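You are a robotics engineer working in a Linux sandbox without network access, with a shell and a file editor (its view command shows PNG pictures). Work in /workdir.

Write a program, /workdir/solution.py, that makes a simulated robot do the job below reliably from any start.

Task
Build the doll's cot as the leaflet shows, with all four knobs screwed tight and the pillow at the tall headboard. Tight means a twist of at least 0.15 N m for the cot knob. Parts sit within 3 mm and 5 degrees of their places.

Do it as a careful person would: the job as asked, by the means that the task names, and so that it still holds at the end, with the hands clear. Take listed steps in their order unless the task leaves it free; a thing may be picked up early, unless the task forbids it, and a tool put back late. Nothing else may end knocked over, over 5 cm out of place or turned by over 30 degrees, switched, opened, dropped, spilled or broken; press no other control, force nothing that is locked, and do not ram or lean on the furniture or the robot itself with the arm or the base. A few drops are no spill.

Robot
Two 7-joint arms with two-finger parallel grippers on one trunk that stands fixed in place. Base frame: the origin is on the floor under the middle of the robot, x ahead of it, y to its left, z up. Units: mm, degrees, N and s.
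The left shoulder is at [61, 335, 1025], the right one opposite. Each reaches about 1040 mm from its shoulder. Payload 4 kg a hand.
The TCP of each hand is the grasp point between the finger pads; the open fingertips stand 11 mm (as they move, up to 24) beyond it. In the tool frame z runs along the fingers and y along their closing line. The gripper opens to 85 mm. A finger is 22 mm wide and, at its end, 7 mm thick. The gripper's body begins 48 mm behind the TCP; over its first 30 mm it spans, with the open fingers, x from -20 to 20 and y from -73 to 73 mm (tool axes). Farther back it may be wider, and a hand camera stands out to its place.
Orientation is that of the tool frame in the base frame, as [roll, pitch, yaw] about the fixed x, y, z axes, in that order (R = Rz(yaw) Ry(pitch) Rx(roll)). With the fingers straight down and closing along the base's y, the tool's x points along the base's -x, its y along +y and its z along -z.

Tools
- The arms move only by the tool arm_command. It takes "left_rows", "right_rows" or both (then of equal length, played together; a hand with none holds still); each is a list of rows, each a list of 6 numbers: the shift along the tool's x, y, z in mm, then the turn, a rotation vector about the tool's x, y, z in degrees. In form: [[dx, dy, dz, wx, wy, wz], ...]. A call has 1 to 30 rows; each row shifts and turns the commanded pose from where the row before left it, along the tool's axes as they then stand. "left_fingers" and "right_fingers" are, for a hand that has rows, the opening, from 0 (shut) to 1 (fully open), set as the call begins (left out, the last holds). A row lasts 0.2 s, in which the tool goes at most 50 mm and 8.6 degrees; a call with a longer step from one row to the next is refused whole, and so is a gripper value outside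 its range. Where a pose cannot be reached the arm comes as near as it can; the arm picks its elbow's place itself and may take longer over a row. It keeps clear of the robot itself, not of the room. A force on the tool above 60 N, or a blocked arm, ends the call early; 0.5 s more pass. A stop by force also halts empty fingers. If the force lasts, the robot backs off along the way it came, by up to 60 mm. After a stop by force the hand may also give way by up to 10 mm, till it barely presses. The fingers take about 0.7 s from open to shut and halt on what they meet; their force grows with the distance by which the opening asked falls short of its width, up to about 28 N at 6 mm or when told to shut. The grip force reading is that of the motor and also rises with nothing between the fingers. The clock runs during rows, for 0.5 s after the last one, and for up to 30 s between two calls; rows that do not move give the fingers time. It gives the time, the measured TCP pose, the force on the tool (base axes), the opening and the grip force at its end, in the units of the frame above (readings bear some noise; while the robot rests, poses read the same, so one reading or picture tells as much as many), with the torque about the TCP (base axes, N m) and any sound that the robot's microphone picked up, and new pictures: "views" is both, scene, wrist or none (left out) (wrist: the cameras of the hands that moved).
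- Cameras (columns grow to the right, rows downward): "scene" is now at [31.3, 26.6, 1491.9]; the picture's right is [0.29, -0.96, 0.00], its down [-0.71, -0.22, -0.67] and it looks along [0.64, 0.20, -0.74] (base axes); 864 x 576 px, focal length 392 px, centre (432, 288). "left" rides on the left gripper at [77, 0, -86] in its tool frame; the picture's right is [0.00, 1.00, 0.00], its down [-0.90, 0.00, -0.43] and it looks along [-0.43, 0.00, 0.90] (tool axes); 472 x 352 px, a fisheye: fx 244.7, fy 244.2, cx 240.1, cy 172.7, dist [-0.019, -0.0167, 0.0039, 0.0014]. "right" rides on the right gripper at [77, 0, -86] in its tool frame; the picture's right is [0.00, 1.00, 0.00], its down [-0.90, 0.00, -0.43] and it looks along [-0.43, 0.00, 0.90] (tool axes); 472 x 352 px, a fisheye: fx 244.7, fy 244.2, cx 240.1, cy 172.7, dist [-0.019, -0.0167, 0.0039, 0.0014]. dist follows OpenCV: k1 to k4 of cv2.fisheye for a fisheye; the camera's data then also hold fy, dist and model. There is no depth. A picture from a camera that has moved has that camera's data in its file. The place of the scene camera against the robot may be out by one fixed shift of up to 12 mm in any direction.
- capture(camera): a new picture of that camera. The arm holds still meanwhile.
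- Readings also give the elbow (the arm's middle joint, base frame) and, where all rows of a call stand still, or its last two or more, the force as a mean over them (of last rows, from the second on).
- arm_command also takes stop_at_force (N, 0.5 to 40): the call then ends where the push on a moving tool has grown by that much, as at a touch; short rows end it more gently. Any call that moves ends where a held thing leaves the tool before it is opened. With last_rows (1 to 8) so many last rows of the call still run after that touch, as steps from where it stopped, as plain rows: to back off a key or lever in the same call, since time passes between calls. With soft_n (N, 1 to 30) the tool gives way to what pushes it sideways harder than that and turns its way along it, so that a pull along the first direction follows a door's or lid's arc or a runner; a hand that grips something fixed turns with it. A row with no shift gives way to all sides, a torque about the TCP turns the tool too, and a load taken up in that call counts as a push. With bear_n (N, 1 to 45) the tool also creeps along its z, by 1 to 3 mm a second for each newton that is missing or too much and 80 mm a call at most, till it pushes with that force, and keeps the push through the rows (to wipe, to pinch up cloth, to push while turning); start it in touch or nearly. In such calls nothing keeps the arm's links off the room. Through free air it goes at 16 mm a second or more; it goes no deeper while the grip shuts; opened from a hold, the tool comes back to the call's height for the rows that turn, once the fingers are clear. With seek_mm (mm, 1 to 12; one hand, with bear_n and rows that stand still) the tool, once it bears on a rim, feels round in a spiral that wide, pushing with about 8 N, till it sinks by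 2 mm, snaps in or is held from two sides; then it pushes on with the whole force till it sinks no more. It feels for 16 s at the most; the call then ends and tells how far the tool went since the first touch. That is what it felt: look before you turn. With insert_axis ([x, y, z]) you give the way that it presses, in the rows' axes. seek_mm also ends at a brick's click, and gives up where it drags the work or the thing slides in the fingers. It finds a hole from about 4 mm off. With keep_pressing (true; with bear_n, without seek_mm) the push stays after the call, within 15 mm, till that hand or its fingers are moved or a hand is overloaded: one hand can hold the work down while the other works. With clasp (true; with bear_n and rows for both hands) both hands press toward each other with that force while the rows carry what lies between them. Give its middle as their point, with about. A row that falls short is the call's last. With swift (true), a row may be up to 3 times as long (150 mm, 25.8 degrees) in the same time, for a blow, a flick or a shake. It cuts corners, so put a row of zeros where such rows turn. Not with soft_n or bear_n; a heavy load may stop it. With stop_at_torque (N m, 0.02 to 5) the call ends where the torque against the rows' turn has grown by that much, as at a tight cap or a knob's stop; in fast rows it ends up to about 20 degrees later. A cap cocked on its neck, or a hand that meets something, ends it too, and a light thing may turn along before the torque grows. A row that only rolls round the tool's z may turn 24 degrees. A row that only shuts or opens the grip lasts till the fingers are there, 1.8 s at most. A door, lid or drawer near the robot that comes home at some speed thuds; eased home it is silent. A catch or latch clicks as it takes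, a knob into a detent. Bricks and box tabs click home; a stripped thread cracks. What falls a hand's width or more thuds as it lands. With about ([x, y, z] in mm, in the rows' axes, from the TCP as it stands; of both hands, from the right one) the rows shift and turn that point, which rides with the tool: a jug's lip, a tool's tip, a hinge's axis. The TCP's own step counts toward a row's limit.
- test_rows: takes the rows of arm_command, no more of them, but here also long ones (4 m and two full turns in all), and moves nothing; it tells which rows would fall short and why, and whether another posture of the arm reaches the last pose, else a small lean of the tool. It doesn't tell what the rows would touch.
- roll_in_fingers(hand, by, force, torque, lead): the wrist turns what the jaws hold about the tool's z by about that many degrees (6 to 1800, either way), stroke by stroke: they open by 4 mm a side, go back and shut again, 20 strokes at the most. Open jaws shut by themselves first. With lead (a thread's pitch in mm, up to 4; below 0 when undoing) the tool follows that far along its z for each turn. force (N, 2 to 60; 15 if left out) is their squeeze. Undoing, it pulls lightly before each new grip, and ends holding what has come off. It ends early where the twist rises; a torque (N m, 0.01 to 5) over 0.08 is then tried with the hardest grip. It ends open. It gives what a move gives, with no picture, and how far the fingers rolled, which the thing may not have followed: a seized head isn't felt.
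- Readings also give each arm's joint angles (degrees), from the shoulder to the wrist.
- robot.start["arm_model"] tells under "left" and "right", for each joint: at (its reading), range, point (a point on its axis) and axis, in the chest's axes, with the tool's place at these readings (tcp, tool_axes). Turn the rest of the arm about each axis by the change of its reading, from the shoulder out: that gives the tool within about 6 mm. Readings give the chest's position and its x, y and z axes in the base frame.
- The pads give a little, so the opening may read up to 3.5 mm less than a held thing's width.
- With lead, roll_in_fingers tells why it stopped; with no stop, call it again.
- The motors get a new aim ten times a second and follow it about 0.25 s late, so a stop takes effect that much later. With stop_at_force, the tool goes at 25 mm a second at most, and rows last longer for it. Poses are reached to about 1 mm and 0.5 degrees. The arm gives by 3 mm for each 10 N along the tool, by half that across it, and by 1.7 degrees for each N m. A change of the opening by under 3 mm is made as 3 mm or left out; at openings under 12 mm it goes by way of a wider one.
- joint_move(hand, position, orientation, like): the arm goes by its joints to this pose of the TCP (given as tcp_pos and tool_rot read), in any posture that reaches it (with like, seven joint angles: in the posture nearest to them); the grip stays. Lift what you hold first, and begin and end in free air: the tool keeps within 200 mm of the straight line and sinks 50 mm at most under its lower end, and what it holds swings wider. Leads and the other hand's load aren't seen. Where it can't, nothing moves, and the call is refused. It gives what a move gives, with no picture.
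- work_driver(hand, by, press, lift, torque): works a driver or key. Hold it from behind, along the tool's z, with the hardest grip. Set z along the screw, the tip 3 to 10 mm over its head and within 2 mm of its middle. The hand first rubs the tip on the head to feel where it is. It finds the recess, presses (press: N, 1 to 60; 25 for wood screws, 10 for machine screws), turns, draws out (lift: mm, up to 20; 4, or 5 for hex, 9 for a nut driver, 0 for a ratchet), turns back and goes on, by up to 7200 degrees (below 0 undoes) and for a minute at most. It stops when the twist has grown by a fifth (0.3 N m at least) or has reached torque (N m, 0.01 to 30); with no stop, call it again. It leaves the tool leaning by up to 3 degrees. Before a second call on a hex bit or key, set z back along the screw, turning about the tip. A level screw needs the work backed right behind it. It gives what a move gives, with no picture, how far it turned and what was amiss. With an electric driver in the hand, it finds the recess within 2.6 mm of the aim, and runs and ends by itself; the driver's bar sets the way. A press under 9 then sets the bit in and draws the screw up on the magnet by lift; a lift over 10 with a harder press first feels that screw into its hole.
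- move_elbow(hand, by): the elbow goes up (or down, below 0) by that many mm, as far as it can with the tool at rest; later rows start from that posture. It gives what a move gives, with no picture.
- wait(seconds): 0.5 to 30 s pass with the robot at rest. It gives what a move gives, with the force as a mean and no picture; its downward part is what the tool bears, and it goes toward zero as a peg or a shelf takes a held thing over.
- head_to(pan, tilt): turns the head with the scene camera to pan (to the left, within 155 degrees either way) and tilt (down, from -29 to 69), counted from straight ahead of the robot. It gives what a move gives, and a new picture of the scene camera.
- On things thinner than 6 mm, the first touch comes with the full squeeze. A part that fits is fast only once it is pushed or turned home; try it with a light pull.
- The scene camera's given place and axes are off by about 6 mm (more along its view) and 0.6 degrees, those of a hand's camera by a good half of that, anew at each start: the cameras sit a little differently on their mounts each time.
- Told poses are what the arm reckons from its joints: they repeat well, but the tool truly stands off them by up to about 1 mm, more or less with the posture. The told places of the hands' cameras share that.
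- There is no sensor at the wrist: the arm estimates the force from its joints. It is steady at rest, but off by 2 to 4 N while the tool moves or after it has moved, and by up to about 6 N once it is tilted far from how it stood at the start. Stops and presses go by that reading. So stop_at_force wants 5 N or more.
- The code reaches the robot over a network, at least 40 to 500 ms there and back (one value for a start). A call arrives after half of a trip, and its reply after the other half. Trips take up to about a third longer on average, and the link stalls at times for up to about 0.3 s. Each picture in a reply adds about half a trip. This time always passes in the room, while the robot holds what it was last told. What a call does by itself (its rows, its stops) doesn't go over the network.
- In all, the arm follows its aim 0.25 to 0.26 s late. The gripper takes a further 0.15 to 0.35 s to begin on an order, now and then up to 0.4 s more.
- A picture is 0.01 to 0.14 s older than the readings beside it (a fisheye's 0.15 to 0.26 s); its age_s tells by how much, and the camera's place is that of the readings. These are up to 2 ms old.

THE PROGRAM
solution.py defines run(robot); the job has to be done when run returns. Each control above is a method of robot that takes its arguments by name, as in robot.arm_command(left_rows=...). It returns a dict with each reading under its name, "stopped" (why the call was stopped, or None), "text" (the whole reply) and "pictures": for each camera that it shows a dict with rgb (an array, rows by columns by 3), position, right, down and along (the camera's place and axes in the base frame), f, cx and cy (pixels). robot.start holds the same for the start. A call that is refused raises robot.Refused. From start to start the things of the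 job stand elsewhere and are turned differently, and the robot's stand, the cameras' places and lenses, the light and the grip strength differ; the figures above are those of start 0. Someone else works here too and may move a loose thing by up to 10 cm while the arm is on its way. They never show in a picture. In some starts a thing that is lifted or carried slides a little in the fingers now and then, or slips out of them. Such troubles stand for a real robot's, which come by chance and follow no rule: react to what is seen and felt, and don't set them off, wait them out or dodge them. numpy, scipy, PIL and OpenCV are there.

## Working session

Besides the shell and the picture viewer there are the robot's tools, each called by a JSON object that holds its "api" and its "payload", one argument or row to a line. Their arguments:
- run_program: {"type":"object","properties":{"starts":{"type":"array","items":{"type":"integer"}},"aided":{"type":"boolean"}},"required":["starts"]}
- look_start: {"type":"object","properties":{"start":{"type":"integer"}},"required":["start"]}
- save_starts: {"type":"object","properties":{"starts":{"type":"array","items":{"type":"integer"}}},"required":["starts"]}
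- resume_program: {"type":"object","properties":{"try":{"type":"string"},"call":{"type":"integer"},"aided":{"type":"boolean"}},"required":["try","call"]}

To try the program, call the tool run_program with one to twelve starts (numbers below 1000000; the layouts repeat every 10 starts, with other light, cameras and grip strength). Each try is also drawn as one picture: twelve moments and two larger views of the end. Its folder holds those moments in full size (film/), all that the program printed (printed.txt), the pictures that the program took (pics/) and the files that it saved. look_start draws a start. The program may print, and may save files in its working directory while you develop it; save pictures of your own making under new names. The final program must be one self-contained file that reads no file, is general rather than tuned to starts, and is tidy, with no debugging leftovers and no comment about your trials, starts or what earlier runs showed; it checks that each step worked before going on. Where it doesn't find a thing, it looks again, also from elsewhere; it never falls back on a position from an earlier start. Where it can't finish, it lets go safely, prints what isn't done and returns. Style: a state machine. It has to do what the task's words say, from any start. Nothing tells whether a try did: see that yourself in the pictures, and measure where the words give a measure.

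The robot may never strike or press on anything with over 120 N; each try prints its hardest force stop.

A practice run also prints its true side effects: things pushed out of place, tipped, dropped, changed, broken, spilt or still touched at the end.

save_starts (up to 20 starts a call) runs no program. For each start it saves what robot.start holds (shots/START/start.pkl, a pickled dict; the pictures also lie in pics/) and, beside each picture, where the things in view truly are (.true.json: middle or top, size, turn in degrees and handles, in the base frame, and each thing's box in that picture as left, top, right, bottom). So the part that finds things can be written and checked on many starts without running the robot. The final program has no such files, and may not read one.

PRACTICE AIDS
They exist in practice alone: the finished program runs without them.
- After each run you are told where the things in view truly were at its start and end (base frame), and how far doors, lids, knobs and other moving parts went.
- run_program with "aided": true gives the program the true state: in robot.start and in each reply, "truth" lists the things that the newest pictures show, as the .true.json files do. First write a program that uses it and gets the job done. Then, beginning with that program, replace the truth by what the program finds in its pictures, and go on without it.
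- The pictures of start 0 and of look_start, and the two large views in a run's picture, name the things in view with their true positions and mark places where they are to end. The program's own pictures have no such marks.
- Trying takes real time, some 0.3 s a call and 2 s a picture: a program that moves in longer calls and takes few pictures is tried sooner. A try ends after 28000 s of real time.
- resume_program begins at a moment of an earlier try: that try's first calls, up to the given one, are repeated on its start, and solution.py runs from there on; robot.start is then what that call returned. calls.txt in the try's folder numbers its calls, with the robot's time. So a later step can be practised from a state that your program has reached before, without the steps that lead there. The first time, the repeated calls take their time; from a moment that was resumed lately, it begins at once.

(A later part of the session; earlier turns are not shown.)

{"api": "run_program", "payload": {
  "starts": [91,92,93,94,95,96,97,98,99,100,101,102],
  "aided": true
}}

```text
start 91: the program ran to its end; ended at 2370 s after 1054 calls; force stops 0; side effects: none; picture: runs/053_start91/film.png
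truly, at the start (base frame, mm): cot base middle [735.0, 249.0, 764.0], turned -91.0 degrees; cot headboard middle [775.0, 521.0, 748.0], turned -176.0 degrees; cot footboard middle [764.0, -11.0, 748.0], turned 153.0 degrees; cot spindle middle [580.0, 565.0, 798.0], turned -90.0 degrees; cot spindle middle [580.0, 525.0, 798.0], turned -90.0 degrees; cot spindle middle [580.0, 485.0, 798.0], turned -90.0 degrees; cot spindle middle [580.0, 445.0, 798.0], turned -90.0 degrees; cot spindle middle [620.0, 565.0, 798.0], turned -90.0 degrees; cot spindle middle [620.0, 525.0, 798.0], turned -90.0 degrees; cot spindle middle [620.0, 485.0, 798.0], turned -90.0 degrees; cot spindle middle [620.0, 445.0, 798.0], turned -90.0 degrees; cot rail middle [575.0, 248.0, 747.0], turned -91.0 degrees; cot rail middle [616.0, 248.0, 747.0], turned -93.0 degrees; cot pillow middle [601.0, -153.0, 751.0], turned 114.0 degrees; cot knob middle [598.0, -7.0, 754.0], turned -113.0 degrees; cot knob middle [535.0, 69.0, 754.0], turned -106.0 degrees
truly, at the end (base frame, mm): cot base middle [621.0, 266.0, 764.0], turned -88.0 degrees; cot headboard middle [624.0, 144.0, 828.0], turned -89.0 degrees; cot footboard middle [617.0, 388.0, 820.0], turned 92.0 degrees; cot spindle middle [555.0, 288.0, 814.0], turned -62.0 degrees; cot spindle middle [557.0, 192.0, 814.0], turned -89.0 degrees; cot spindle middle [686.0, 292.0, 814.0], turned -89.0 degrees; cot spindle middle [689.0, 196.0, 814.0], turned -88.0 degrees; cot spindle middle [556.0, 240.0, 814.0], turned -89.0 degrees; cot spindle middle [685.0, 340.0, 814.0], turned -88.0 degrees; cot spindle middle [687.0, 244.0, 814.0], turned -89.0 degrees; cot spindle middle [553.0, 336.0, 814.0], turned -89.0 degrees; cot rail middle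 [555.0, 264.0, 864.0], turned 91.0 degrees; cot rail middle [687.0, 268.0, 864.0], turned 92.0 degrees; cot pillow middle [622.0, 183.0, 799.0], turned 91.0 degrees; cot knob middle [683.0, 390.0, 886.0], turned -142.0 degrees; cot knob middle [551.0, 386.0, 886.0], turned -83.0 degrees
[189 384.2] LOST spindle [619.86 444.26 756.4 ]
fetch_spindle: the grip does not hold
set_rail: the rail does not go into its place
END []

start 92: the program ran to its end; ended at 2534 s after 1259 calls; force stops 0; side effects: none; picture: runs/053_start92/film.png
truly, at the start (base frame, mm): cot base middle [734.0, 256.0, 764.0], turned -94.0 degrees; cot headboard middle [771.0, 552.0, 748.0], turned -174.0 degrees; cot footboard middle [893.0, -17.0, 748.0], turned -147.0 degrees; cot spindle middle [580.0, 565.0, 798.0], turned -90.0 degrees; cot spindle middle [580.0, 525.0, 798.0], turned -90.0 degrees; cot spindle middle [580.0, 485.0, 798.0], turned -90.0 degrees; cot spindle middle [580.0, 445.0, 798.0], turned -90.0 degrees; cot spindle middle [620.0, 565.0, 798.0], turned -90.0 degrees; cot spindle middle [620.0, 525.0, 798.0], turned -90.0 degrees; cot spindle middle [620.0, 485.0, 798.0], turned -90.0 degrees; cot spindle middle [620.0, 445.0, 798.0], turned -90.0 degrees; cot rail middle [564.0, 210.0, 747.0], turned -98.0 degrees; cot rail middle [620.0, 250.0, 747.0], turned -90.0 degrees; cot pillow middle [650.0, -159.0, 751.0], turned 13.0 degrees; cot knob middle [635.0, -49.0, 754.0], turned -161.0 degrees; cot knob middle [580.0, 0.0, 754.0], turned -7.0 degrees
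truly, at the end (base frame, mm): cot base middle [628.0, 264.0, 764.0], turned -85.0 degrees; cot headboard middle [638.0, 143.0, 828.0], turned -85.0 degrees; cot footboard middle [618.0, 385.0, 820.0], turned 95.0 degrees; cot spindle middle [557.0, 331.0, 814.0], turned -85.0 degrees; cot spindle middle [564.0, 235.0, 814.0], turned -85.0 degrees; cot spindle middle [688.0, 341.0, 814.0], turned -106.0 degrees; cot spindle middle [696.0, 245.0, 814.0], turned -85.0 degrees; cot spindle middle [561.0, 283.0, 814.0], turned -85.0 degrees; cot spindle middle [568.0, 187.0, 814.0], turned -85.0 degrees; cot spindle middle [692.0, 293.0, 814.0], turned -85.0 degrees; cot spindle middle [700.0, 197.0, 814.0], turned -86.0 degrees; cot rail middle [694.0, 269.0, 864.0], turned 95.0 degrees; cot rail middle [562.0, 259.0, 864.0], turned 95.0 degrees; cot pillow middle [634.0, 180.0, 799.0], turned -85.0 degrees; cot knob middle [572.0, 137.0, 886.0], turned -166.0 degrees; cot knob middle [552.0, 380.0, 886.0], turned -15.0 degrees
clear_way: the left hand was stopped: stopped in row 1 (left hand): the held thing left the tool; the commanded pose is now the measured one
[57 121.2] LOST rail [564.3  208.45 773.38]
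fetch_board: the right hand was stopped: stopped in row 3 (right hand): the held thing left the tool; the commanded pose is now the measured one
[103 196.3] LOST footboard [854.33 -40.4  921.58]
fetch_rail: the fingers met something over the rail
fetch_rail: the fingers met something over the rail
fetch_rail: the fingers met something over the rail
fetch_rail: the fingers met something over the rail
fetch_rail: the fingers met something over the rail
fetch_rail: the fingers met something over the rail
END []

start 93: the program ran to its end; ended at 2440 s after 1004 calls; force stops 0; side effects: none; picture: runs/053_start93/film.png
truly, at the start (base frame, mm): cot base middle [780.0, 239.0, 764.0], turned 2.0 degrees; cot headboard middle [816.0, 544.0, 748.0], turned -172.0 degrees; cot footboard middle [803.0, 3.0, 748.0], turned -152.0 degrees; cot spindle middle [580.0, 565.0, 798.0], turned -90.0 degrees; cot spindle middle [580.0, 525.0, 798.0], turned -90.0 degrees; cot spindle middle [580.0, 485.0, 798.0], turned -90.0 degrees; cot spindle middle [580.0, 445.0, 798.0], turned -90.0 degrees; cot spindle middle [620.0, 565.0, 798.0], turned -90.0 degrees; cot spindle middle [620.0, 525.0, 798.0], turned -90.0 degrees; cot spindle middle [620.0, 485.0, 798.0], turned -90.0 degrees; cot spindle middle [620.0, 445.0, 798.0], turned -90.0 degrees; cot rail middle [545.0, 230.0, 747.0], turned -82.0 degrees; cot rail middle [609.0, 260.0, 747.0], turned -87.0 degrees; cot pillow middle [588.0, -109.0, 751.0], turned -98.0 degrees; cot knob middle [686.0, 117.0, 754.0], turned 94.0 degrees; cot knob middle [569.0, 38.0, 754.0], turned 47.0 degrees
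truly, at the end (base frame, mm): cot base middle [618.0, 264.0, 764.0], turned -88.0 degrees; cot headboard middle [622.0, 142.0, 828.0], turned -88.0 degrees; cot footboard middle [614.0, 386.0, 820.0], turned 92.0 degrees; cot spindle middle [550.0, 334.0, 814.0], turned -88.0 degrees; cot spindle middle [553.0, 238.0, 814.0], turned -87.0 degrees; cot spindle middle [681.0, 338.0, 814.0], turned -88.0 degrees; cot spindle middle [685.0, 242.0, 814.0], turned -88.0 degrees; cot spindle middle [552.0, 286.0, 814.0], turned -88.0 degrees; cot spindle middle [555.0, 190.0, 814.0], turned -87.0 degrees; cot spindle middle [683.0, 290.0, 814.0], turned -88.0 degrees; cot spindle middle [687.0, 194.0, 814.0], turned -88.0 degrees; cot rail middle [552.0, 262.0, 864.0], turned 92.0 degrees; cot rail middle [684.0, 266.0, 864.0], turned 92.0 degrees; cot pillow middle [619.0, 181.0, 799.0], turned -89.0 degrees; cot knob middle [680.0, 388.0, 886.0], turned 40.0 degrees; cot knob middle [548.0, 383.0, 886.0], turned 98.0 degrees
END []

start 94: the program ran to its end; ended at 2170 s after 975 calls; force stops 0; side effects: none; picture: runs/053_start94/film.png
truly, at the start (base frame, mm): cot base middle [762.0, 248.0, 764.0], turned 72.0 degrees; cot headboard middle [780.0, 531.0, 748.0], turned 176.0 degrees; cot footboard middle [830.0, -10.0, 748.0], turned -178.0 degrees; cot spindle middle [580.0, 565.0, 798.0], turned -90.0 degrees; cot spindle middle [580.0, 525.0, 798.0], turned -90.0 degrees; cot spindle middle [580.0, 485.0, 798.0], turned -90.0 degrees; cot spindle middle [580.0, 445.0, 798.0], turned -90.0 degrees; cot spindle middle [620.0, 565.0, 798.0], turned -90.0 degrees; cot spindle middle [620.0, 525.0, 798.0], turned -90.0 degrees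; cot spindle middle [620.0, 485.0, 798.0], turned -90.0 degrees; cot spindle middle [620.0, 445.0, 798.0], turned -90.0 degrees; cot rail middle [554.0, 271.0, 747.0], turned -78.0 degrees; cot rail middle [620.0, 250.0, 747.0], turned -90.0 degrees; cot pillow middle [574.0, -70.0, 751.0], turned 100.0 degrees; cot knob middle [565.0, 71.0, 754.0], turned -98.0 degrees; cot knob middle [614.0, 37.0, 754.0], turned -172.0 degrees
truly, at the end (base frame, mm): cot base middle [623.0, 265.0, 764.0], turned 92.0 degrees; cot headboard middle [627.0, 143.0, 828.0], turned -89.0 degrees; cot footboard middle [619.0, 387.0, 820.0], turned 92.0 degrees; cot spindle middle [555.0, 335.0, 814.0], turned -88.0 degrees; cot spindle middle [558.0, 240.0, 814.0], turned -88.0 degrees; cot spindle middle [687.0, 339.0, 814.0], turned -88.0 degrees; cot spindle middle [690.0, 243.0, 814.0], turned -88.0 degrees; cot spindle middle [556.0, 287.0, 814.0], turned -88.0 degrees; cot spindle middle [559.0, 192.0, 814.0], turned -88.0 degrees; cot spindle middle [688.0, 291.0, 814.0], turned -89.0 degrees; cot spindle middle [691.0, 195.0, 814.0], turned -89.0 degrees; cot rail middle [557.0, 263.0, 864.0], turned 92.0 degrees; cot rail middle [689.0, 267.0, 864.0], turned 92.0 degrees; cot pillow middle [624.0, 181.0, 799.0], turned 91.0 degrees; cot knob middle [553.0, 385.0, 886.0], turned -75.0 degrees; cot knob middle [561.0, 141.0, 886.0], turned -174.0 degrees
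END []

start 95: the program ran to its end; ended at 2439 s after 992 calls; force stops 0; side effects: none; picture: runs/053_start95/film.png
truly, at the start (base frame, mm): cot base middle [776.0, 226.0, 764.0], turned -87.0 degrees; cot headboard middle [776.0, 521.0, 748.0], turned 159.0 degrees; cot footboard middle [737.0, -38.0, 748.0], turned -161.0 degrees; cot spindle middle [580.0, 565.0, 798.0], turned -90.0 degrees; cot spindle middle [580.0, 525.0, 798.0], turned -90.0 degrees; cot spindle middle [580.0, 485.0, 798.0], turned -90.0 degrees; cot spindle middle [580.0, 445.0, 798.0], turned -90.0 degrees; cot spindle middle [620.0, 565.0, 798.0], turned -90.0 degrees; cot spindle middle [620.0, 525.0, 798.0], turned -90.0 degrees; cot spindle middle [620.0, 485.0, 798.0], turned -90.0 degrees; cot spindle middle [620.0, 445.0, 798.0], turned -90.0 degrees; cot rail middle [531.0, 296.0, 747.0], turned -91.0 degrees; cot rail middle [651.0, 307.0, 747.0], turned -92.0 degrees; cot pillow middle [585.0, -81.0, 751.0], turned 114.0 degrees; cot knob middle [566.0, 80.0, 754.0], turned -162.0 degrees; cot knob middle [543.0, 4.0, 754.0], turned 177.0 degrees
truly, at the end (base frame, mm): cot base middle [625.0, 266.0, 764.0], turned -88.0 degrees; cot headboard middle [628.0, 144.0, 828.0], turned -88.0 degrees; cot footboard middle [621.0, 387.0, 820.0], turned 92.0 degrees; cot spindle middle [557.0, 336.0, 814.0], turned -88.0 degrees; cot spindle middle [560.0, 240.0, 814.0], turned -89.0 degrees; cot spindle middle [689.0, 339.0, 814.0], turned -89.0 degrees; cot spindle middle [692.0, 243.0, 814.0], turned -88.0 degrees; cot spindle middle [558.0, 288.0, 814.0], turned -89.0 degrees; cot spindle middle [561.0, 192.0, 814.0], turned -89.0 degrees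; cot spindle middle [690.0, 291.0, 814.0], turned -88.0 degrees; cot spindle middle [693.0, 195.0, 814.0], turned -89.0 degrees; cot rail middle [691.0, 268.0, 864.0], turned 92.0 degrees; cot rail middle [559.0, 263.0, 864.0], turned 92.0 degrees; cot pillow middle [627.0, 183.0, 799.0], turned 92.0 degrees; cot knob middle [555.0, 385.0, 886.0], turned -123.0 degrees; cot knob middle [687.0, 389.0, 886.0], turned 169.0 degrees
END []

start 96: the program ran to its end; ended at 2137 s after 1017 calls; force stops 0; side effects: none; picture: runs/053_start96/film.png
truly, at the start (base frame, mm): cot base middle [779.0, 288.0, 764.0], turned 2.0 degrees; cot headboard middle [736.0, 548.0, 748.0], turned 168.0 degrees; cot footboard middle [809.0, -13.0, 748.0], turned -162.0 degrees; cot spindle middle [580.0, 565.0, 798.0], turned -90.0 degrees; cot spindle middle [580.0, 525.0, 798.0], turned -90.0 degrees; cot spindle middle [580.0, 485.0, 798.0], turned -90.0 degrees; cot spindle middle [580.0, 445.0, 798.0], turned -90.0 degrees; cot spindle middle [620.0, 565.0, 798.0], turned -90.0 degrees; cot spindle middle [620.0, 525.0, 798.0], turned -90.0 degrees; cot spindle middle [620.0, 485.0, 798.0], turned -90.0 degrees; cot spindle middle [620.0, 445.0, 798.0], turned -90.0 degrees; cot rail middle [533.0, 266.0, 747.0], turned -91.0 degrees; cot rail middle [599.0, 286.0, 747.0], turned -82.0 degrees; cot pillow middle [644.0, -87.0, 751.0], turned -179.0 degrees; cot knob middle [616.0, 0.0, 754.0], turned -24.0 degrees; cot knob middle [542.0, 33.0, 754.0], turned -62.0 degrees
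truly, at the end (base frame, mm): cot base middle [623.0, 267.0, 764.0], turned -89.0 degrees; cot headboard middle [627.0, 145.0, 828.0], turned -88.0 degrees; cot footboard middle [620.0, 389.0, 820.0], turned 92.0 degrees; cot spindle middle [556.0, 337.0, 814.0], turned -88.0 degrees; cot spindle middle [558.0, 241.0, 814.0], turned -88.0 degrees; cot spindle middle [688.0, 341.0, 814.0], turned -88.0 degrees; cot spindle middle [690.0, 245.0, 814.0], turned -88.0 degrees; cot spindle middle [557.0, 290.0, 814.0], turned -89.0 degrees; cot spindle middle [559.0, 194.0, 814.0], turned -89.0 degrees; cot spindle middle [688.0, 293.0, 814.0], turned -89.0 degrees; cot spindle middle [691.0, 197.0, 814.0], turned -88.0 degrees; cot rail middle [558.0, 265.0, 864.0], turned 92.0 degrees; cot rail middle [689.0, 269.0, 864.0], turned 91.0 degrees; cot pillow middle [625.0, 183.0, 799.0], turned -88.0 degrees; cot knob middle [693.0, 147.0, 886.0], turned -31.0 degrees; cot knob middle [554.0, 387.0, 886.0], turned -73.0 degrees
END []

start 97: the program ran to its end; ended at 2376 s after 1044 calls; force stops 0; side effects: none; picture: runs/053_start97/film.png
truly, at the start (base frame, mm): cot base middle [807.0, 230.0, 764.0], turned 98.0 degrees; cot headboard middle [752.0, 539.0, 748.0], turned -165.0 degrees; cot footboard middle [823.0, -25.0, 748.0], turned -154.0 degrees; cot spindle middle [580.0, 565.0, 798.0], turned -90.0 degrees; cot spindle middle [580.0, 525.0, 798.0], turned -90.0 degrees; cot spindle middle [580.0, 485.0, 798.0], turned -90.0 degrees; cot spindle middle [580.0, 445.0, 798.0], turned -90.0 degrees; cot spindle middle [620.0, 565.0, 798.0], turned -90.0 degrees; cot spindle middle [620.0, 525.0, 798.0], turned -90.0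 degrees; cot spindle middle [620.0, 485.0, 798.0], turned -90.0 degrees; cot spindle middle [620.0, 445.0, 798.0], turned -90.0 degrees; cot rail middle [535.0, 215.0, 747.0], turned -89.0 degrees; cot rail middle [577.0, 261.0, 747.0], turned -93.0 degrees; cot pillow middle [652.0, -94.0, 751.0], turned 44.0 degrees; cot knob middle [643.0, 18.0, 754.0], turned -72.0 degrees; cot knob middle [572.0, -35.0, 754.0], turned -175.0 degrees
truly, at the end (base frame, mm): cot base middle [626.0, 265.0, 764.0], turned 92.0 degrees; cot headboard middle [630.0, 143.0, 828.0], turned -88.0 degrees; cot footboard middle [621.0, 387.0, 820.0], turned 92.0 degrees; cot spindle middle [557.0, 335.0, 814.0], turned -88.0 degrees; cot spindle middle [560.0, 239.0, 814.0], turned -88.0 degrees; cot spindle middle [689.0, 339.0, 814.0], turned -88.0 degrees; cot spindle middle [693.0, 243.0, 814.0], turned -88.0 degrees; cot spindle middle [559.0, 287.0, 814.0], turned -89.0 degrees; cot spindle middle [562.0, 191.0, 814.0], turned -88.0 degrees; cot spindle middle [691.0, 291.0, 814.0], turned -88.0 degrees; cot spindle middle [694.0, 195.0, 814.0], turned -88.0 degrees; cot rail middle [560.0, 262.0, 864.0], turned 92.0 degrees; cot rail middle [691.0, 267.0, 864.0], turned -88.0 degrees; cot pillow middle [627.0, 182.0, 799.0], turned 91.0 degrees; cot knob middle [564.0, 141.0, 886.0], turned -77.0 degrees; cot knob middle [687.0, 389.0, 886.0], turned -179.0 degrees
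clear_way: the fingers met something over the rail
END []

start 98: the program ran to its end; ended at 2412 s after 1033 calls; force stops 0; side effects: none; picture: runs/053_start98/film.png
truly, at the start (base frame, mm): cot base middle [789.0, 234.0, 764.0], turned 0.0 degrees; cot headboard middle [765.0, 527.0, 748.0], turned -150.0 degrees; cot footboard middle [818.0, 42.0, 748.0], turned -159.0 degrees; cot spindle middle [580.0, 565.0, 798.0], turned -90.0 degrees; cot spindle middle [580.0, 525.0, 798.0], turned -90.0 degrees; cot spindle middle [580.0, 485.0, 798.0], turned -90.0 degrees; cot spindle middle [580.0, 445.0, 798.0], turned -90.0 degrees; cot spindle middle [620.0, 565.0, 798.0], turned -90.0 degrees; cot spindle middle [620.0, 525.0, 798.0], turned -90.0 degrees; cot spindle middle [620.0, 485.0, 798.0], turned -90.0 degrees; cot spindle middle [620.0, 445.0, 798.0], turned -90.0 degrees; cot rail middle [563.0, 265.0, 747.0], turned 95.0 degrees; cot rail middle [609.0, 224.0, 747.0], turned -91.0 degrees; cot pillow middle [600.0, -58.0, 751.0], turned -93.0 degrees; cot knob middle [589.0, 0.0, 754.0], turned -66.0 degrees; cot knob middle [650.0, 121.0, 754.0], turned 167.0 degrees
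truly, at the end (base frame, mm): cot base middle [622.0, 267.0, 764.0], turned -88.0 degrees; cot headboard middle [627.0, 144.0, 828.0], turned -88.0 degrees; cot footboard middle [617.0, 388.0, 820.0], turned 93.0 degrees; cot spindle middle [553.0, 336.0, 814.0], turned -87.0 degrees; cot spindle middle [558.0, 240.0, 814.0], turned -88.0 degrees; cot spindle middle [685.0, 341.0, 814.0], turned -88.0 degrees; cot spindle middle [689.0, 245.0, 814.0], turned -87.0 degrees; cot spindle middle [556.0, 288.0, 814.0], turned -88.0 degrees; cot spindle middle [560.0, 192.0, 814.0], turned -88.0 degrees; cot spindle middle [687.0, 293.0, 814.0], turned -88.0 degrees; cot spindle middle [691.0, 197.0, 814.0], turned -88.0 degrees; cot rail middle [557.0, 263.0, 864.0], turned -87.0 degrees; cot rail middle [688.0, 269.0, 864.0], turned 93.0 degrees; cot pillow middle [626.0, 183.0, 799.0], turned -86.0 degrees; cot knob middle [562.0, 142.0, 886.0], turned -47.0 degrees; cot knob middle [551.0, 385.0, 886.0], turned 102.0 degrees
END []

start 99: the program ran to its end; ended at 2037 s after 994 calls; force stops 0; side effects: none; picture: runs/053_start99/film.png
truly, at the start (base frame, mm): cot base middle [739.0, 268.0, 764.0], turned -89.0 degrees; cot headboard middle [811.0, 508.0, 748.0], turned -171.0 degrees; cot footboard middle [826.0, -28.0, 748.0], turned -177.0 degrees; cot spindle middle [580.0, 565.0, 798.0], turned -90.0 degrees; cot spindle middle [580.0, 525.0, 798.0], turned -90.0 degrees; cot spindle middle [580.0, 485.0, 798.0], turned -90.0 degrees; cot spindle middle [580.0, 445.0, 798.0], turned -90.0 degrees; cot spindle middle [620.0, 565.0, 798.0], turned -90.0 degrees; cot spindle middle [620.0, 525.0, 798.0], turned -90.0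 degrees; cot spindle middle [620.0, 485.0, 798.0], turned -90.0 degrees; cot spindle middle [620.0, 445.0, 798.0], turned -90.0 degrees; cot rail middle [550.0, 258.0, 747.0], turned -81.0 degrees; cot rail middle [632.0, 143.0, 747.0], turned -90.0 degrees; cot pillow middle [564.0, -94.0, 751.0], turned 42.0 degrees; cot knob middle [550.0, 63.0, 754.0], turned -166.0 degrees; cot knob middle [689.0, -53.0, 754.0], turned -93.0 degrees
truly, at the end (base frame, mm): cot base middle [621.0, 264.0, 764.0], turned -89.0 degrees; cot headboard middle [623.0, 142.0, 828.0], turned -89.0 degrees; cot footboard middle [618.0, 386.0, 820.0], turned 91.0 degrees; cot spindle middle [554.0, 286.0, 814.0], turned -89.0 degrees; cot spindle middle [555.0, 238.0, 814.0], turned -60.0 degrees; cot spindle middle [685.0, 337.0, 814.0], turned -88.0 degrees; cot spindle middle [688.0, 241.0, 814.0], turned -88.0 degrees; cot spindle middle [620.0, 565.0, 798.0], turned -104.0 degrees; cot spindle middle [556.0, 190.0, 814.0], turned -89.0 degrees; cot spindle middle [687.0, 289.0, 814.0], turned -89.0 degrees; cot spindle middle [689.0, 193.0, 814.0], turned -89.0 degrees; cot rail middle [537.0, 741.0, 747.0], turned 90.0 degrees; cot rail middle [585.0, 742.0, 747.0], turned -90.0 degrees; cot pillow middle [564.0, -94.0, 751.0], turned 42.0 degrees; cot knob middle [550.0, 63.0, 754.0], turned -166.0 degrees; cot knob middle [689.0, -53.0, 754.0], turned -93.0 degrees
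[331 604.3] LOST spindle [620.06 563.26 784.5 ]
fetch_spindle: the grip does not hold
fetch_fallen: the fallen spindle does not stay where it was seen
fetch_fallen: the fallen spindle does not stay where it was seen
fetch_fallen: the fallen spindle does not stay where it was seen
fetch_fallen: the fallen spindle is not found
fetch_fallen: the fallen spindle is not found
fetch_fallen: the fallen spindle does not stay where it was seen
fetch_fallen: the fallen spindle is not found
fetch_fallen: the fallen spindle does not stay where it was seen
END ['spindles (1)', 'rails (2)', 'knobs (4)', 'pillow (1)']

start 100: the program ran to its end; ended at 2069 s after 1011 calls; force stops 0; side effects: none; picture: runs/053_start100/film.png
truly, at the start (base frame, mm): cot base middle [803.0, 255.0, 764.0], turned -98.0 degrees; cot headboard middle [749.0, 549.0, 748.0], turned -168.0 degrees; cot footboard middle [829.0, -23.0, 748.0], turned -147.0 degrees; cot spindle middle [580.0, 565.0, 798.0], turned -90.0 degrees; cot spindle middle [580.0, 525.0, 798.0], turned -90.0 degrees; cot spindle middle [580.0, 485.0, 798.0], turned -90.0 degrees; cot spindle middle [580.0, 445.0, 798.0], turned -90.0 degrees; cot spindle middle [620.0, 565.0, 798.0], turned -90.0 degrees; cot spindle middle [620.0, 525.0, 798.0], turned -90.0 degrees; cot spindle middle [620.0, 485.0, 798.0], turned -90.0 degrees; cot spindle middle [620.0, 445.0, 798.0], turned -90.0 degrees; cot rail middle [555.0, 241.0, 747.0], turned -78.0 degrees; cot rail middle [632.0, 232.0, 747.0], turned 95.0 degrees; cot pillow middle [641.0, -93.0, 751.0], turned -64.0 degrees; cot knob middle [538.0, 73.0, 754.0], turned 165.0 degrees; cot knob middle [556.0, -6.0, 754.0], turned -109.0 degrees
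truly, at the end (base frame, mm): cot base middle [622.0, 265.0, 764.0], turned -89.0 degrees; cot headboard middle [624.0, 143.0, 828.0], turned -89.0 degrees; cot footboard middle [619.0, 386.0, 820.0], turned 91.0 degrees; cot spindle middle [554.0, 336.0, 814.0], turned -89.0 degrees; cot spindle middle [556.0, 239.0, 814.0], turned -89.0 degrees; cot spindle middle [686.0, 338.0, 814.0], turned -89.0 degrees; cot spindle middle [688.0, 242.0, 814.0], turned -89.0 degrees; cot spindle middle [555.0, 287.0, 814.0], turned -89.0 degrees; cot spindle middle [557.0, 192.0, 814.0], turned -88.0 degrees; cot spindle middle [687.0, 290.0, 814.0], turned -89.0 degrees; cot spindle middle [689.0, 194.0, 814.0], turned -89.0 degrees; cot rail middle [688.0, 266.0, 864.0], turned 91.0 degrees; cot rail middle [556.0, 263.0, 864.0], turned -89.0 degrees; cot pillow middle [622.0, 181.0, 799.0], turned -89.0 degrees; cot knob middle [553.0, 385.0, 886.0], turned -171.0 degrees; cot knob middle [685.0, 388.0, 886.0], turned -115.0 degrees
fetch_rail: the rail is not between the fingers
fetch_rail: the rail is out of the left hand's reach
END []

start 101: the program ran to its end; ended at 2490 s after 1021 calls; force stops 0; side effects: none; picture: runs/053_start101/film.png
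truly, at the start (base frame, mm): cot base middle [735.0, 249.0, 764.0], turned -91.0 degrees; cot headboard middle [775.0, 521.0, 748.0], turned -176.0 degrees; cot footboard middle [764.0, -11.0, 748.0], turned 153.0 degrees; cot spindle middle [580.0, 565.0, 798.0], turned -90.0 degrees; cot spindle middle [580.0, 525.0, 798.0], turned -90.0 degrees; cot spindle middle [580.0, 485.0, 798.0], turned -90.0 degrees; cot spindle middle [580.0, 445.0, 798.0], turned -90.0 degrees; cot spindle middle [620.0, 565.0, 798.0], turned -90.0 degrees; cot spindle middle [620.0, 525.0, 798.0], turned -90.0 degrees; cot spindle middle [620.0, 485.0, 798.0], turned -90.0 degrees; cot spindle middle [620.0, 445.0, 798.0], turned -90.0 degrees; cot rail middle [575.0, 248.0, 747.0], turned -91.0 degrees; cot rail middle [616.0, 248.0, 747.0], turned -93.0 degrees; cot pillow middle [601.0, -153.0, 751.0], turned 114.0 degrees; cot knob middle [598.0, -7.0, 754.0], turned -113.0 degrees; cot knob middle [535.0, 69.0, 754.0], turned -106.0 degrees
truly, at the end (base frame, mm): cot base middle [621.0, 265.0, 764.0], turned -89.0 degrees; cot headboard middle [624.0, 143.0, 828.0], turned -89.0 degrees; cot footboard middle [618.0, 387.0, 820.0], turned 91.0 degrees; cot spindle middle [554.0, 335.0, 814.0], turned -88.0 degrees; cot spindle middle [556.0, 239.0, 814.0], turned -88.0 degrees; cot spindle middle [686.0, 338.0, 814.0], turned -89.0 degrees; cot spindle middle [688.0, 242.0, 814.0], turned -88.0 degrees; cot spindle middle [555.0, 287.0, 814.0], turned -89.0 degrees; cot spindle middle [558.0, 191.0, 814.0], turned -89.0 degrees; cot spindle middle [687.0, 290.0, 814.0], turned -88.0 degrees; cot spindle middle [689.0, 195.0, 814.0], turned -94.0 degrees; cot rail middle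 [687.0, 266.0, 864.0], turned 91.0 degrees; cot rail middle [555.0, 263.0, 864.0], turned 91.0 degrees; cot pillow middle [622.0, 180.0, 799.0], turned 92.0 degrees; cot knob middle [684.0, 389.0, 886.0], turned -144.0 degrees; cot knob middle [552.0, 385.0, 886.0], turned -102.0 degrees
END []

start 102: the program ran to its end; ended at 1080 s after 596 calls; force stops 0; side effects: none; picture: runs/053_start102/film.png
truly, at the start (base frame, mm): cot base middle [734.0, 256.0, 764.0], turned -94.0 degrees; cot headboard middle [771.0, 552.0, 748.0], turned -174.0 degrees; cot footboard middle [893.0, -17.0, 748.0], turned -147.0 degrees; cot spindle middle [580.0, 565.0, 798.0], turned -90.0 degrees; cot spindle middle [580.0, 525.0, 798.0], turned -90.0 degrees; cot spindle middle [580.0, 485.0, 798.0], turned -90.0 degrees; cot spindle middle [580.0, 445.0, 798.0], turned -90.0 degrees; cot spindle middle [620.0, 565.0, 798.0], turned -90.0 degrees; cot spindle middle [620.0, 525.0, 798.0], turned -90.0 degrees; cot spindle middle [620.0, 485.0, 798.0], turned -90.0 degrees; cot spindle middle [620.0, 445.0, 798.0], turned -90.0 degrees; cot rail middle [564.0, 210.0, 747.0], turned -98.0 degrees; cot rail middle [620.0, 250.0, 747.0], turned -90.0 degrees; cot pillow middle [650.0, -159.0, 751.0], turned 13.0 degrees; cot knob middle [635.0, -49.0, 754.0], turned -161.0 degrees; cot knob middle [580.0, 0.0, 754.0], turned -7.0 degrees
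truly, at the end (base frame, mm): cot base middle [621.0, 266.0, 764.0], turned -89.0 degrees; cot headboard middle [623.0, 144.0, 828.0], turned -89.0 degrees; cot footboard middle [619.0, 388.0, 820.0], turned 91.0 degrees; cot spindle middle [555.0, 289.0, 814.0], turned -89.0 degrees; cot spindle middle [557.0, 192.0, 814.0], turned -89.0 degrees; cot spindle middle [686.0, 338.0, 814.0], turned -89.0 degrees; cot spindle middle [687.0, 242.0, 814.0], turned -89.0 degrees; cot spindle middle [555.0, 240.0, 814.0], turned -89.0 degrees; cot spindle middle [588.0, 435.0, 765.0], turned -161.0 degrees; cot spindle middle [687.0, 291.0, 814.0], turned -61.0 degrees; cot spindle middle [689.0, 195.0, 814.0], turned -89.0 degrees; cot rail middle [587.0, 741.0, 747.0], turned 90.0 degrees; cot rail middle [540.0, 741.0, 747.0], turned 90.0 degrees; cot pillow middle [650.0, -159.0, 751.0], turned 13.0 degrees; cot knob middle [635.0, -49.0, 754.0], turned -161.0 degrees; cot knob middle [580.0, 0.0, 754.0], turned -7.0 degrees
set_spindle: the left hand was stopped: stopped in row 7 (left hand): the held thing left the tool; the commanded pose is now the measured one
[288 506.7] LOST spindle [586.9  349.24 921.  ]
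fetch_fallen: the fallen spindle is not found
fetch_fallen: the fallen spindle is not found
fetch_fallen: the fallen spindle is not found
fetch_fallen: the fallen spindle is not found
fetch_fallen: the fallen spindle is not found
fetch_fallen: the fallen spindle is not found
fetch_fallen: the fallen spindle is not found
fetch_fallen: the fallen spindle is not found
END ['spindles (1)', 'rails (2)', 'knobs (4)', 'pillow (1)']
```

```bash
cd /workdir; cat dev/tr.sh; dev/tr.sh 053_start99 324 340 | cut -c1-260
```

```text
#!/bin/bash
# tr.sh RUN from to : compact trace
awk -v a=$2 -v b=$3 '/^[0-9]+ /{n=$1} n>=a&&n<=b' $(ls -d /workdir/runs/$1 2>/dev/null || ls -d /workdir/runs/$1* | head -1)/trace.txt | sed -E 's/ arm_c / /; s/<step<dev_step//; s/<dev_step//; s/<step//; s/ r \[[^]]*\] F/ F/; s/ M \[[^]]*\]//; s/spin\((580|620),[0-9]+,798\)@[-0-9.]+\/0 ?//g; s/(left|right)_//g' | cut -c1-${4:-250}
324 594.5 l move<settle<fetch_spindle  p [619.2, 563.9, 877.5] F [1.3, -1.0, 2.3] op 26.5 0.1 j [-15, 49, 18, 64, -14, 70, -58]  
325 595.6 l move<settle<fetch_spindle  p [620.1, 564.1, 878.2] F [0.9, -1.0, 1.3] op 26.5 0.1 j [-15, 49, 18, 64, -14, 69, -58]  
326 596.7 l move<settle<fetch_spindle  p [620.1, 564.1, 878.1] F [0.7, -1.0, 1.2] op 26.5 0.0 j [-15, 49, 18, 64, -14, 69, -58]  
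327 599.6 l slide<feel<fetch_spindle {'stop_at_force': 9} p [619.5, 564.5, 836.3] F [1.3, -0.5, 1.2] op 26.5 0.1 j [-15, 51, 17, 67, -15, 63, -58]  
328 600.7 l move<settle<fetch_spindle  p [619.3, 564.5, 837.5] F [0.5, -0.1, 1.5] op 26.5 0.0 j [-15, 52, 17, 66, -15, 64, -58]  
329 601.8 l move<settle<fetch_spindle  p [620.0, 564.3, 837.5] F [0.9, -0.2, 1.5] op 26.5 0.1 j [-15, 52, 17, 66, -15, 64, -58]  
330 603.2 l grip<fetch_spindle {'fingers': 0.0} p [620.1, 564.3, 837.8] F [0.9, -0.2, 1.7] op 12.1 39.5 j [-15, 52, 17, 66, -15, 64, -58]  
331 604.3 l move<lift<fetch_spindle  p [620.2, 563.4, 866.5] F [0.9, -0.5, 0.2] op 5.9 24.5 j [-15, 50, 18, 64, -14, 68, -58]  
  ## LOST spindle [620.06 563.26 784.5 ]
332 604.3 s captu note<lose<lift<fetch_spindle  p [620.2, 563.4, 866.5] F [0.9, -0.5, 0.2] op 5.9 24.5 j [-15, 50, 18, 64, -14, 68, -58]  {'taken': ''}
     truth base(621,264,764)@-89.0/0 head(623,142,828)@-89.0/0 foot(618,386,820)@91.0/0 spin(555,238,814)@-60.0/0 spin(685,337,814)@-88.0/0 spin(688,241,814)@-88.0/0 spin(556,190,814)@-89.0/0 spin(687,289,814)@-89.0/0 spin(689,193,814)@-89.0/0 rail(5
333 606.0 l grip<let_go<lose<lift<fetch_spindle {'fingers': 0.3070588235294118} p [620.1, 564.1, 865.9] F [0.5, -0.4, 0.0] op 25.9 0.0 j [-14, 50, 18, 64, -14, 68, -58]  
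  ## trouble fetch_spindle Trouble('the grip does not hold')
  ## == recover
334 607.6 l recover  p [620.1, 564.0, 866.1] F [0.5, -0.4, 0.0] op 25.9 0.1 j [-14, 50, 18, 64, -14, 68, -58]  
335 608.9 l grip<recover {'fingers': 0.46941176470588236} p [620.1, 563.9, 866.1] F [0.5, -0.4, 0.1] op 40.0 0.1 j [-14, 50, 18, 64, -14, 68, -58]  
336 610.0 l move<recover  p [619.6, 563.9, 915.9] F [0.4, -0.6, -0.4] op 40.0 0.0 j [-14, 47, 18, 60, -14, 75, -59]  
337 611.6 r recover  p [439.9, -330.1, 1079.7] F [-0.9, -0.4, -0.9] op 0.0 28.3 j [1, 10, 1, 90, 0, 81, 0]  
338 613.1 r grip<recover {'fingers': 0.16470588235294117} p [439.8, -330.1, 1079.7] F [-0.9, -0.4, -1.0] op 14.0 0.1 j [1, 10, 1, 90, 0, 81, 0]  
339 614.2 l move<home<recover  p [620.1, 564.2, 990.9] F [2.3, 0.3, -0.6] op 40.0 0.1 j [-15, 44, 19, 51, -13, 86, -60]  
340 619.2 l joint swing<home<recover  p [439.8, 470.0, 1079.8] F [0.9, 0.3, 1.3] op 40.0 0.0 j [-20, 13, 0, 86, 0, 82, 20]  
```

```bash
cd /workdir && dev/tr.sh 053_start102 276 300 | cut -c1-260; cat dev/m.py
```

```text
276 486.5 l move<settle<plug<set_spindle  p [685.8, 339.0, 866.8] F [1.8, -1.7, -0.7] op 11.9 41.9 j [7, 52, 17, 60, -14, 70, -81]  
277 489.7 l slide<feel<lower<plug<set_spindle {'stop_at_force': 8} p [685.7, 338.9, 854.4] F [1.5, -1.4, -1.7] op 11.9 41.7 j [7, 53, 17, 60, -15, 69, -81] stopped in row 13 (left hand): the force on the tool changed by as much as was asked; the comm
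  ## high [ 0.2 -0.2  0. ] [1.5, -1.4, -1.7]
278 491.1 l grip<let_go<set_spindle {'fingers': 0.3058823529411765} p [685.7, 338.9, 854.3] F [1.5, -1.4, -1.9] op 26.5 0.1 j [7, 53, 17, 60, -15, 69, -81]  
279 492.3 l move<set_spindle  p [685.5, 339.0, 904.4] F [3.3, 1.1, -0.1] op 26.5 0.0 j [6, 50, 18, 56, -14, 75, -82]  
  ## == fetch_spindle
280 494.9 l move<travel<fetch_spindle  p [620.0, 524.2, 883.6] F [1.1, -0.7, -1.6] op 26.5 0.1 j [-11, 47, 18, 67, -14, 68, -62]  
281 495.8 l view<fetch_spindle {'views': 'wrist'} p [619.7, 524.3, 883.6] F [1.1, -0.5, -1.7] op 26.5 0.0 j [-11, 47, 18, 67, -14, 68, -62]  
     truth base(621,266,764)@-89.0/0 head(623,144,828)@-89.0/0 foot(619,388,820)@91.0/0 spin(686,338,814)@-89.0/0 spin(687,242,814)@-90.0/0 spin(687,291,814)@-61.0/0 spin(689,195,814)@-89.0/0 rail(587,741,747)@90.0/0 rail(540,741,747)@90.0/0 pill(650
     fit rack s=0.95 at [599.94 503.76 755.98] yaw 89.92 d [-1.1   0.11  0.    0.    0.   -0.12]
282 496.9 l move<settle<fetch_spindle  p [620.2, 523.5, 878.0] F [1.3, -0.2, -1.6] op 26.5 0.0 j [-10, 47, 18, 68, -14, 68, -62]  
283 499.7 l slide<feel<fetch_spindle {'stop_at_force': 9} p [619.8, 524.1, 838.0] F [1.4, -1.8, -2.4] op 26.5 0.1 j [-11, 50, 17, 70, -14, 62, -61]  
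284 501.1 l grip<fetch_spindle {'fingers': 0.0} p [619.9, 524.1, 838.9] F [1.4, -0.1, -0.5] op 11.9 41.9 j [-11, 50, 17, 70, -14, 62, -61]  
285 502.1 l move<lift<fetch_spindle  p [619.7, 523.9, 866.9] F [1.2, -1.1, -1.1] op 11.9 41.8 j [-11, 48, 18, 68, -14, 66, -62]  
286 503.4 l move<lift<fetch_spindle  p [619.0, 523.9, 1002.7] F [1.0, -0.3, -2.8] op 11.9 41.7 j [-11, 42, 19, 54, -12, 86, -64]  
  ## == set_spindle
287 505.3 l move<travel<hover<plug<set_spindle  p [587.0, 348.7, 1003.2] F [2.8, -0.2, -2.3] op 0.0 30.0 j [8, 32, 19, 72, -10, 78, -80] stopped in row 7 (left hand): the held thing left the tool; the commanded pose is now the measured one {'heard': 
  ## trouble set_spindle Trouble('the left hand was stopped: stopped in row 7 (left hand): the held thing left the tool; the commanded pose is now the measured one')
  ## == recover
288 506.7 l recover  p [586.9, 349.1, 1003.0] F [1.7, -1.0, -2.1] op 0.0 30.5 j [8, 32, 19, 72, -10, 78, -80]  
  ## LOST spindle [586.9  349.24 921.  ]
289 506.7 s captu note<lose<recover  p [586.9, 349.1, 1003.0] F [1.7, -1.0, -2.1] op 0.0 30.5 j [8, 32, 19, 72, -10, 78, -80]  {'taken': ''}
     truth base(621,266,764)@-89.0/0 head(623,144,828)@-89.0/0 foot(619,388,820)@91.0/0 spin(686,338,814)@-89.0/0 spin(687,242,814)@-90.0/0 spin(588,435,765)@-161.0/70 spin(687,291,814)@-61.0/0 spin(689,195,814)@-89.0/0 rail(587,741,747)@90.0/0 rail(
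290 508.1 l grip<let_go<lose<recover {'fingers': 0.30470588235294116} p [586.9, 349.1, 1003.0] F [1.6, -0.8, -2.1] op 25.8 0.1 j [8, 32, 19, 72, -10, 78, -80]  
291 509.3 l grip<recover {'fingers': 0.468235294117647} p [586.9, 349.1, 1003.0] F [1.7, -0.9, -2.1] op 40.1 0.1 j [8, 32, 19, 72, -10, 78, -80]  
292 510.8 r recover  p [439.9, -330.2, 1079.8] F [2.6, 0.1, -1.1] op 0.0 30.4 j [0, 9, 1, 90, 0, 81, 1]  
293 512.0 r grip<recover {'fingers': 0.16470588235294117} p [439.9, -330.2, 1079.8] F [2.7, -0.1, -1.3] op 13.9 0.1 j [0, 9, 1, 90, 0, 81, 1]  
294 517.9 l joint swing<home<recover  p [440.3, 469.8, 1080.8] F [2.9, 0.5, -1.7] op 40.1 0.0 j [-19, 13, 2, 85, 0, 82, 21]  
295 520.5 l move<travel<look<find_cot<recover  p [615.9, 265.9, 1067.0] F [1.7, -0.7, -0.7] op 40.1 0.0 j [5, 36, -3, 53, 2, 92, -7]  
296 521.3 l view<look<find_cot<recover {'views': 'wrist'} p [615.7, 266.2, 1067.2] F [1.7, -0.7, -0.6] op 40.1 0.1 j [5, 36, -3, 53, 2, 91, -7]  
     truth base(621,266,764)@-89.0/0 head(623,144,828)@-89.0/0 foot(619,388,820)@91.0/0 spin(686,338,814)@-89.0/0 spin(687,242,814)@-90.0/0 spin(588,435,765)@-161.0/70 spin(687,291,814)@-61.0/0 spin(689,195,814)@-89.0/0 rail(587,741,747)@90.0/0 rail(
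     fit cot s=0.50 at [621.46 251.49 771.98] yaw 90.97 d [9.74 8.14 0.   0.   0.   0.97]
     fit cot s=0.47 at [621.47 249.49 771.98] yaw 90.97 d [ 7.74 -0.87  0.    0.    0.    0.97]
     fit cot s=0.50 at [621.46 251.49 771.98] yaw 90.97 d [ 9.74 -9.86  0.    0.    0.    0.97]
     fit cot s=0.97 at [621.2  266.21 771.98] yaw 91.04 d [12.46  8.39  0.    0.    0.    1.04]
     fit cot s=0.97 at [621.2  266.21 771.98] yaw 91.04 d [12.46 -0.61  0.    0.    0.    1.04]
     fit cot s=0.97 at [621.2  266.21 771.98] yaw 91.04 d [12.46 -9.61  0.    0.    0.    1.04]
     fit cot s=0.97 at [621.2  266.21 771.98] yaw 91.04 d [0.46 8.39 0.   0.   0.   1.04]
     fit cot s=0.97 at [621.2  266.21 771.98] yaw 91.04 d [ 0.46 -0.61  0.    0.    0.    1.04]
     fit cot s=0.97 at [621.2  266.21 771.98] yaw 91.04 d [ 0.46 -9.61  0.    0.    0.    1.04]
     fit cot s=0.97 at [621.2  266.21 771.98] yaw 91.04 d [-11.54   8.39   0.     0.     0.     1.04]
     fit cot s=0.97 at [621.2  266.21 771.98] yaw 91.04 d [-11.54  -0.61   0.     0.     0.     1.04]
     fit cot s=0.97 at [621.2  266.21 771.98] yaw 91.04 d [-11.54  -9.61   0.     0.     0.     1.04]
     fit cot s=0.49 at [620.86 283.69 771.98] yaw 91.11 d [-6.06  8.74  0.    0.    0.    1.11]
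     fit cot s=0.49 at [620.86 283.69 771.98] yaw 91.11 d [-6.06 -0.26  0.    0.    0.    1.11]
     fit cot s=0.49 at [620.86 283.69 771.98] yaw 91.11 d [-6.06 -9.26  0.    0.    0.    1.11]
     fit cot s=0.97 at [621.2  266.21 771.98] yaw 91.04 d [ 0.45 -0.61  0.    0.    0.    0.15]
  ## == fetch_spindle
297 522.9 l move<travel<fetch_spindle  p [615.7, 266.2, 1067.1] F [1.7, -0.7, -0.7] op 40.1 0.0 j [5, 36, -3, 53, 2, 91, -7]  
298 526.4 l move<travel<fetch_spindle {'fingers': 0.3058823529411765} p [579.3, 523.7, 882.5] F [2.2, 0.7, -1.2] op 25.8 0.2 j [-11, 42, 18, 78, -14, 63, -59]  
299 527.2 l view<fetch_spindle {'views': 'wrist'} p [579.4, 523.4, 882.8] F [2.2, 0.8, -1.4] op 25.8 0.0 j [-11, 42, 18, 78, -14, 63, -59]  
     truth base(621,266,764)@-89.0/0 head(623,144,828)@-89.0/0 foot(619,388,820)@91.0/0 spin(686,338,814)@-89.0/0 spin(687,242,814)@-90.0/0 spin(588,435,765)@-161.0/70 spin(687,291,814)@-61.0/0 spin(689,195,814)@-89.0/0 rail(587,741,747)@90.0/0 rail(
     fit rack s=0.96 at [599.76 503.99 755.98] yaw 89.92 d [ 0.23  0.19  0.    0.    0.   -0.  ]
300 528.3 l move<settle<fetch_spindle  p [580.1, 523.7, 878.3] F [2.6, -0.3, -1.0] op 25.8 0.2 j [-11, 42, 18, 77, -14, 63, -59]  
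exec(open('/workdir/dev/v.py').read())
L=load(sys.argv[1]); ns=[]
for a in sys.argv[4:]:
    if '-' in a: lo,hi=map(int,a.split('-')); ns+=[n for n in L if lo<=n<=hi]
    else: ns.append(int(a))
mont([L[n][3]['rgb'][:,:,::-1].copy() for n in ns],int(sys.argv[2]),'/workdir/pics/m.png',float(sys.argv[3]),[f"{n} {'<'.join(L[n][1].split('<')[1:3])}" for n in ns])
```

```bash
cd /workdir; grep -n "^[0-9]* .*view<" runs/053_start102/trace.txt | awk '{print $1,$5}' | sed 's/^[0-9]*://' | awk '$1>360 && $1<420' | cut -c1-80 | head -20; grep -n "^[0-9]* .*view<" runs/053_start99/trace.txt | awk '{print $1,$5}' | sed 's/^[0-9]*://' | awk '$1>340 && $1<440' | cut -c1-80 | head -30
```

```text
366 view<look<<genexpr><find<fetch_fallen<step<dev_step
368 view<look<<genexpr><find<fetch_fallen<step<dev_step
370 view<look<<genexpr><find<fetch_fallen<step<dev_step
372 view<look<<genexpr><find<fetch_fallen<step<dev_step
373 move<travel<look<overview<<genexpr><find<fetch_fallen
374 view<look<overview<<genexpr><find<fetch_fallen<step
375 swing<home<look<overview<<genexpr><find<fetch_fallen
376 move<travel<look<overview<<genexpr><find<fetch_fallen
377 move<travel<look<overview<<genexpr><find<fetch_fallen
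378 view<look<overview<<genexpr><find<fetch_fallen<step
379 move<travel<look<overview<<genexpr><find<fetch_fallen
380 view<look<overview<<genexpr><find<fetch_fallen<step
381 move<travel<look<overview<<genexpr><find<fetch_fallen
382 view<look<overview<<genexpr><find<fetch_fallen<step
383 swing<home<look<overview<<genexpr><find<fetch_fallen
384 move<travel<look<overview<<genexpr><find<fetch_fallen
385 view<look<overview<<genexpr><find<fetch_fallen<step
386 move<travel<look<overview<<genexpr><find<fetch_fallen
387 view<look<overview<<genexpr><find<fetch_fallen<step
394 view<look<find_cot<recover<step<dev_step
342 view<look<find_cot<recover<step<dev_step
345 view<fetch_spindle<step<dev_step
354 view<hover<plug<set_spindle<step<dev_step
357 view<plug<set_spindle<step<dev_step
369 view<look<<genexpr><find<fetch_fallen<step<dev_step
371 view<look<<genexpr><find<fetch_fallen<step<dev_step
373 view<look<<genexpr><find<fetch_fallen<step<dev_step
375 view<look<<genexpr><find<fetch_fallen<step<dev_step
376 move<travel<look<overview<<genexpr><find<fetch_fallen
377 view<look<overview<<genexpr><find<fetch_fallen<step
378 swing<home<look<overview<<genexpr><find<fetch_fallen
379 move<travel<look<overview<<genexpr><find<fetch_fallen
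380 move<travel<look<overview<<genexpr><find<fetch_fallen
381 view<look<overview<<genexpr><find<fetch_fallen<step
384 view<look<carry<ferry<fetch<fetch_fallen<step
387 view<take<carry<ferry<fetch<fetch_fallen<step
390 view<look<<genexpr><find<take<carry<ferry
392 view<look<<genexpr><find<take<carry<ferry
394 view<look<<genexpr><find<take<carry<ferry
396 view<look<<genexpr><find<take<carry<ferry
397 move<travel<look<overview<<genexpr><find<take
398 view<look<overview<<genexpr><find<take<carry
399 swing<home<look<overview<<genexpr><find<take
400 move<travel<look<overview<<genexpr><find<take
401 view<look<overview<<genexpr><find<take<carry
405 view<take<carry<ferry<fetch<fetch_fallen<step
408 view<look<<genexpr><find<take<carry<ferry
410 view<look<<genexpr><find<take<carry<ferry
412 view<look<<genexpr><find<take<carry<ferry
414 view<look<<genexpr><find<take<carry<ferry
```

```bash
cd /workdir && grep -n "trouble\|LOST\|==" runs/053_start92/trace.txt | grep -v "spindle\|knob\|screw" | head -70 | cut -c1-140 | awk -F: '{printf "%s:%s | ", $1, $2}' ; echo; grep -n "trouble" runs/053_start100/trace.txt runs/053_start97/trace.txt runs/053_start91/trace.txt | cut -c1-200
```

```text
1:  ## == survey | 95:  ## == clear_way | 113:  ## == park | 137:  ## == clear_way | 152:  ## trouble clear_way Trouble('the left hand was stopped | 153:  ## == recover | 155:  ## LOST rail [564.3  208.45 773.38] | 190:  ## == clear_way | 204:  ## == park | 227:  ## == fetch_board | 243:  ## trouble fetch_board Trouble('the right hand was stopped | 244:  ## == recover | 248:  ## LOST footboard [854.33 -40.4  921.58] | 281:  ## == fetch_board | 298:  ## == hand_over | 309:  ## == show_board | 316:  ## == set_board | 339:  ## == press_board | 350:  ## == bring_near | 380:  ## == press_board | 391:  ##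 == fetch_board | 404:  ## == hand_over | 415:  ## == show_board | 422:  ## == set_board | 451:  ## == press_board | 731:  ## == fetch_rail | 751:  ## trouble fetch_rail Trouble('the fingers met something over the rail') | 752:  ## == recover | 779:  ## == fetch_rail | 809:  ## trouble fetch_rail Trouble('the fingers met something over the rail') | 810:  ## == recover | 837:  ## == fetch_rail | 867:  ## trouble fetch_rail Trouble('the fingers met something over the rail') | 868:  ## == recover | 895:  ## == fetch_rail | 922:  ## trouble fetch_rail Trouble('the fingers met something over the rail') | 923:  ## == recover | 949:  ## == fetch_rail | 970:  ## trouble fetch_rail Trouble('the fingers met something over the rail') | 971:  ## == recover | 997:  ## == fetch_rail | 1022:  ## trouble fetch_rail Trouble('the fingers met something over the rail') | 1023:  ## == recover | 1049:  ## == fetch_rail | 1075:  ## == park | 1080:  ## == fetch_rail | 1101:  ## == set_rail | 1150:  ## == fetch_rail | 1179:  ## == set_rail | 1656:  ## == park | 1806:  ## == fetch_pillow | 1824:  ## == park | 1829:  ## == fetch_pillow | 1843:  ## == lay_pillow | 1860:  ## == nudge | 1907:  ## == finish | 
runs/053_start100/trace.txt:727:  ## trouble fetch_rail Trouble('the rail is not between the fingers')
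runs/053_start100/trace.txt:768:  ## trouble fetch_rail Trouble("the rail is out of the left hand's reach")
runs/053_start97/trace.txt:111:  ## trouble clear_way Trouble('the fingers met something over the rail')
runs/053_start91/trace.txt:392:  ## trouble fetch_spindle Trouble('the grip does not hold')
runs/053_start91/trace.txt:863:  ## trouble set_rail Trouble('the rail does not go into its place')
```

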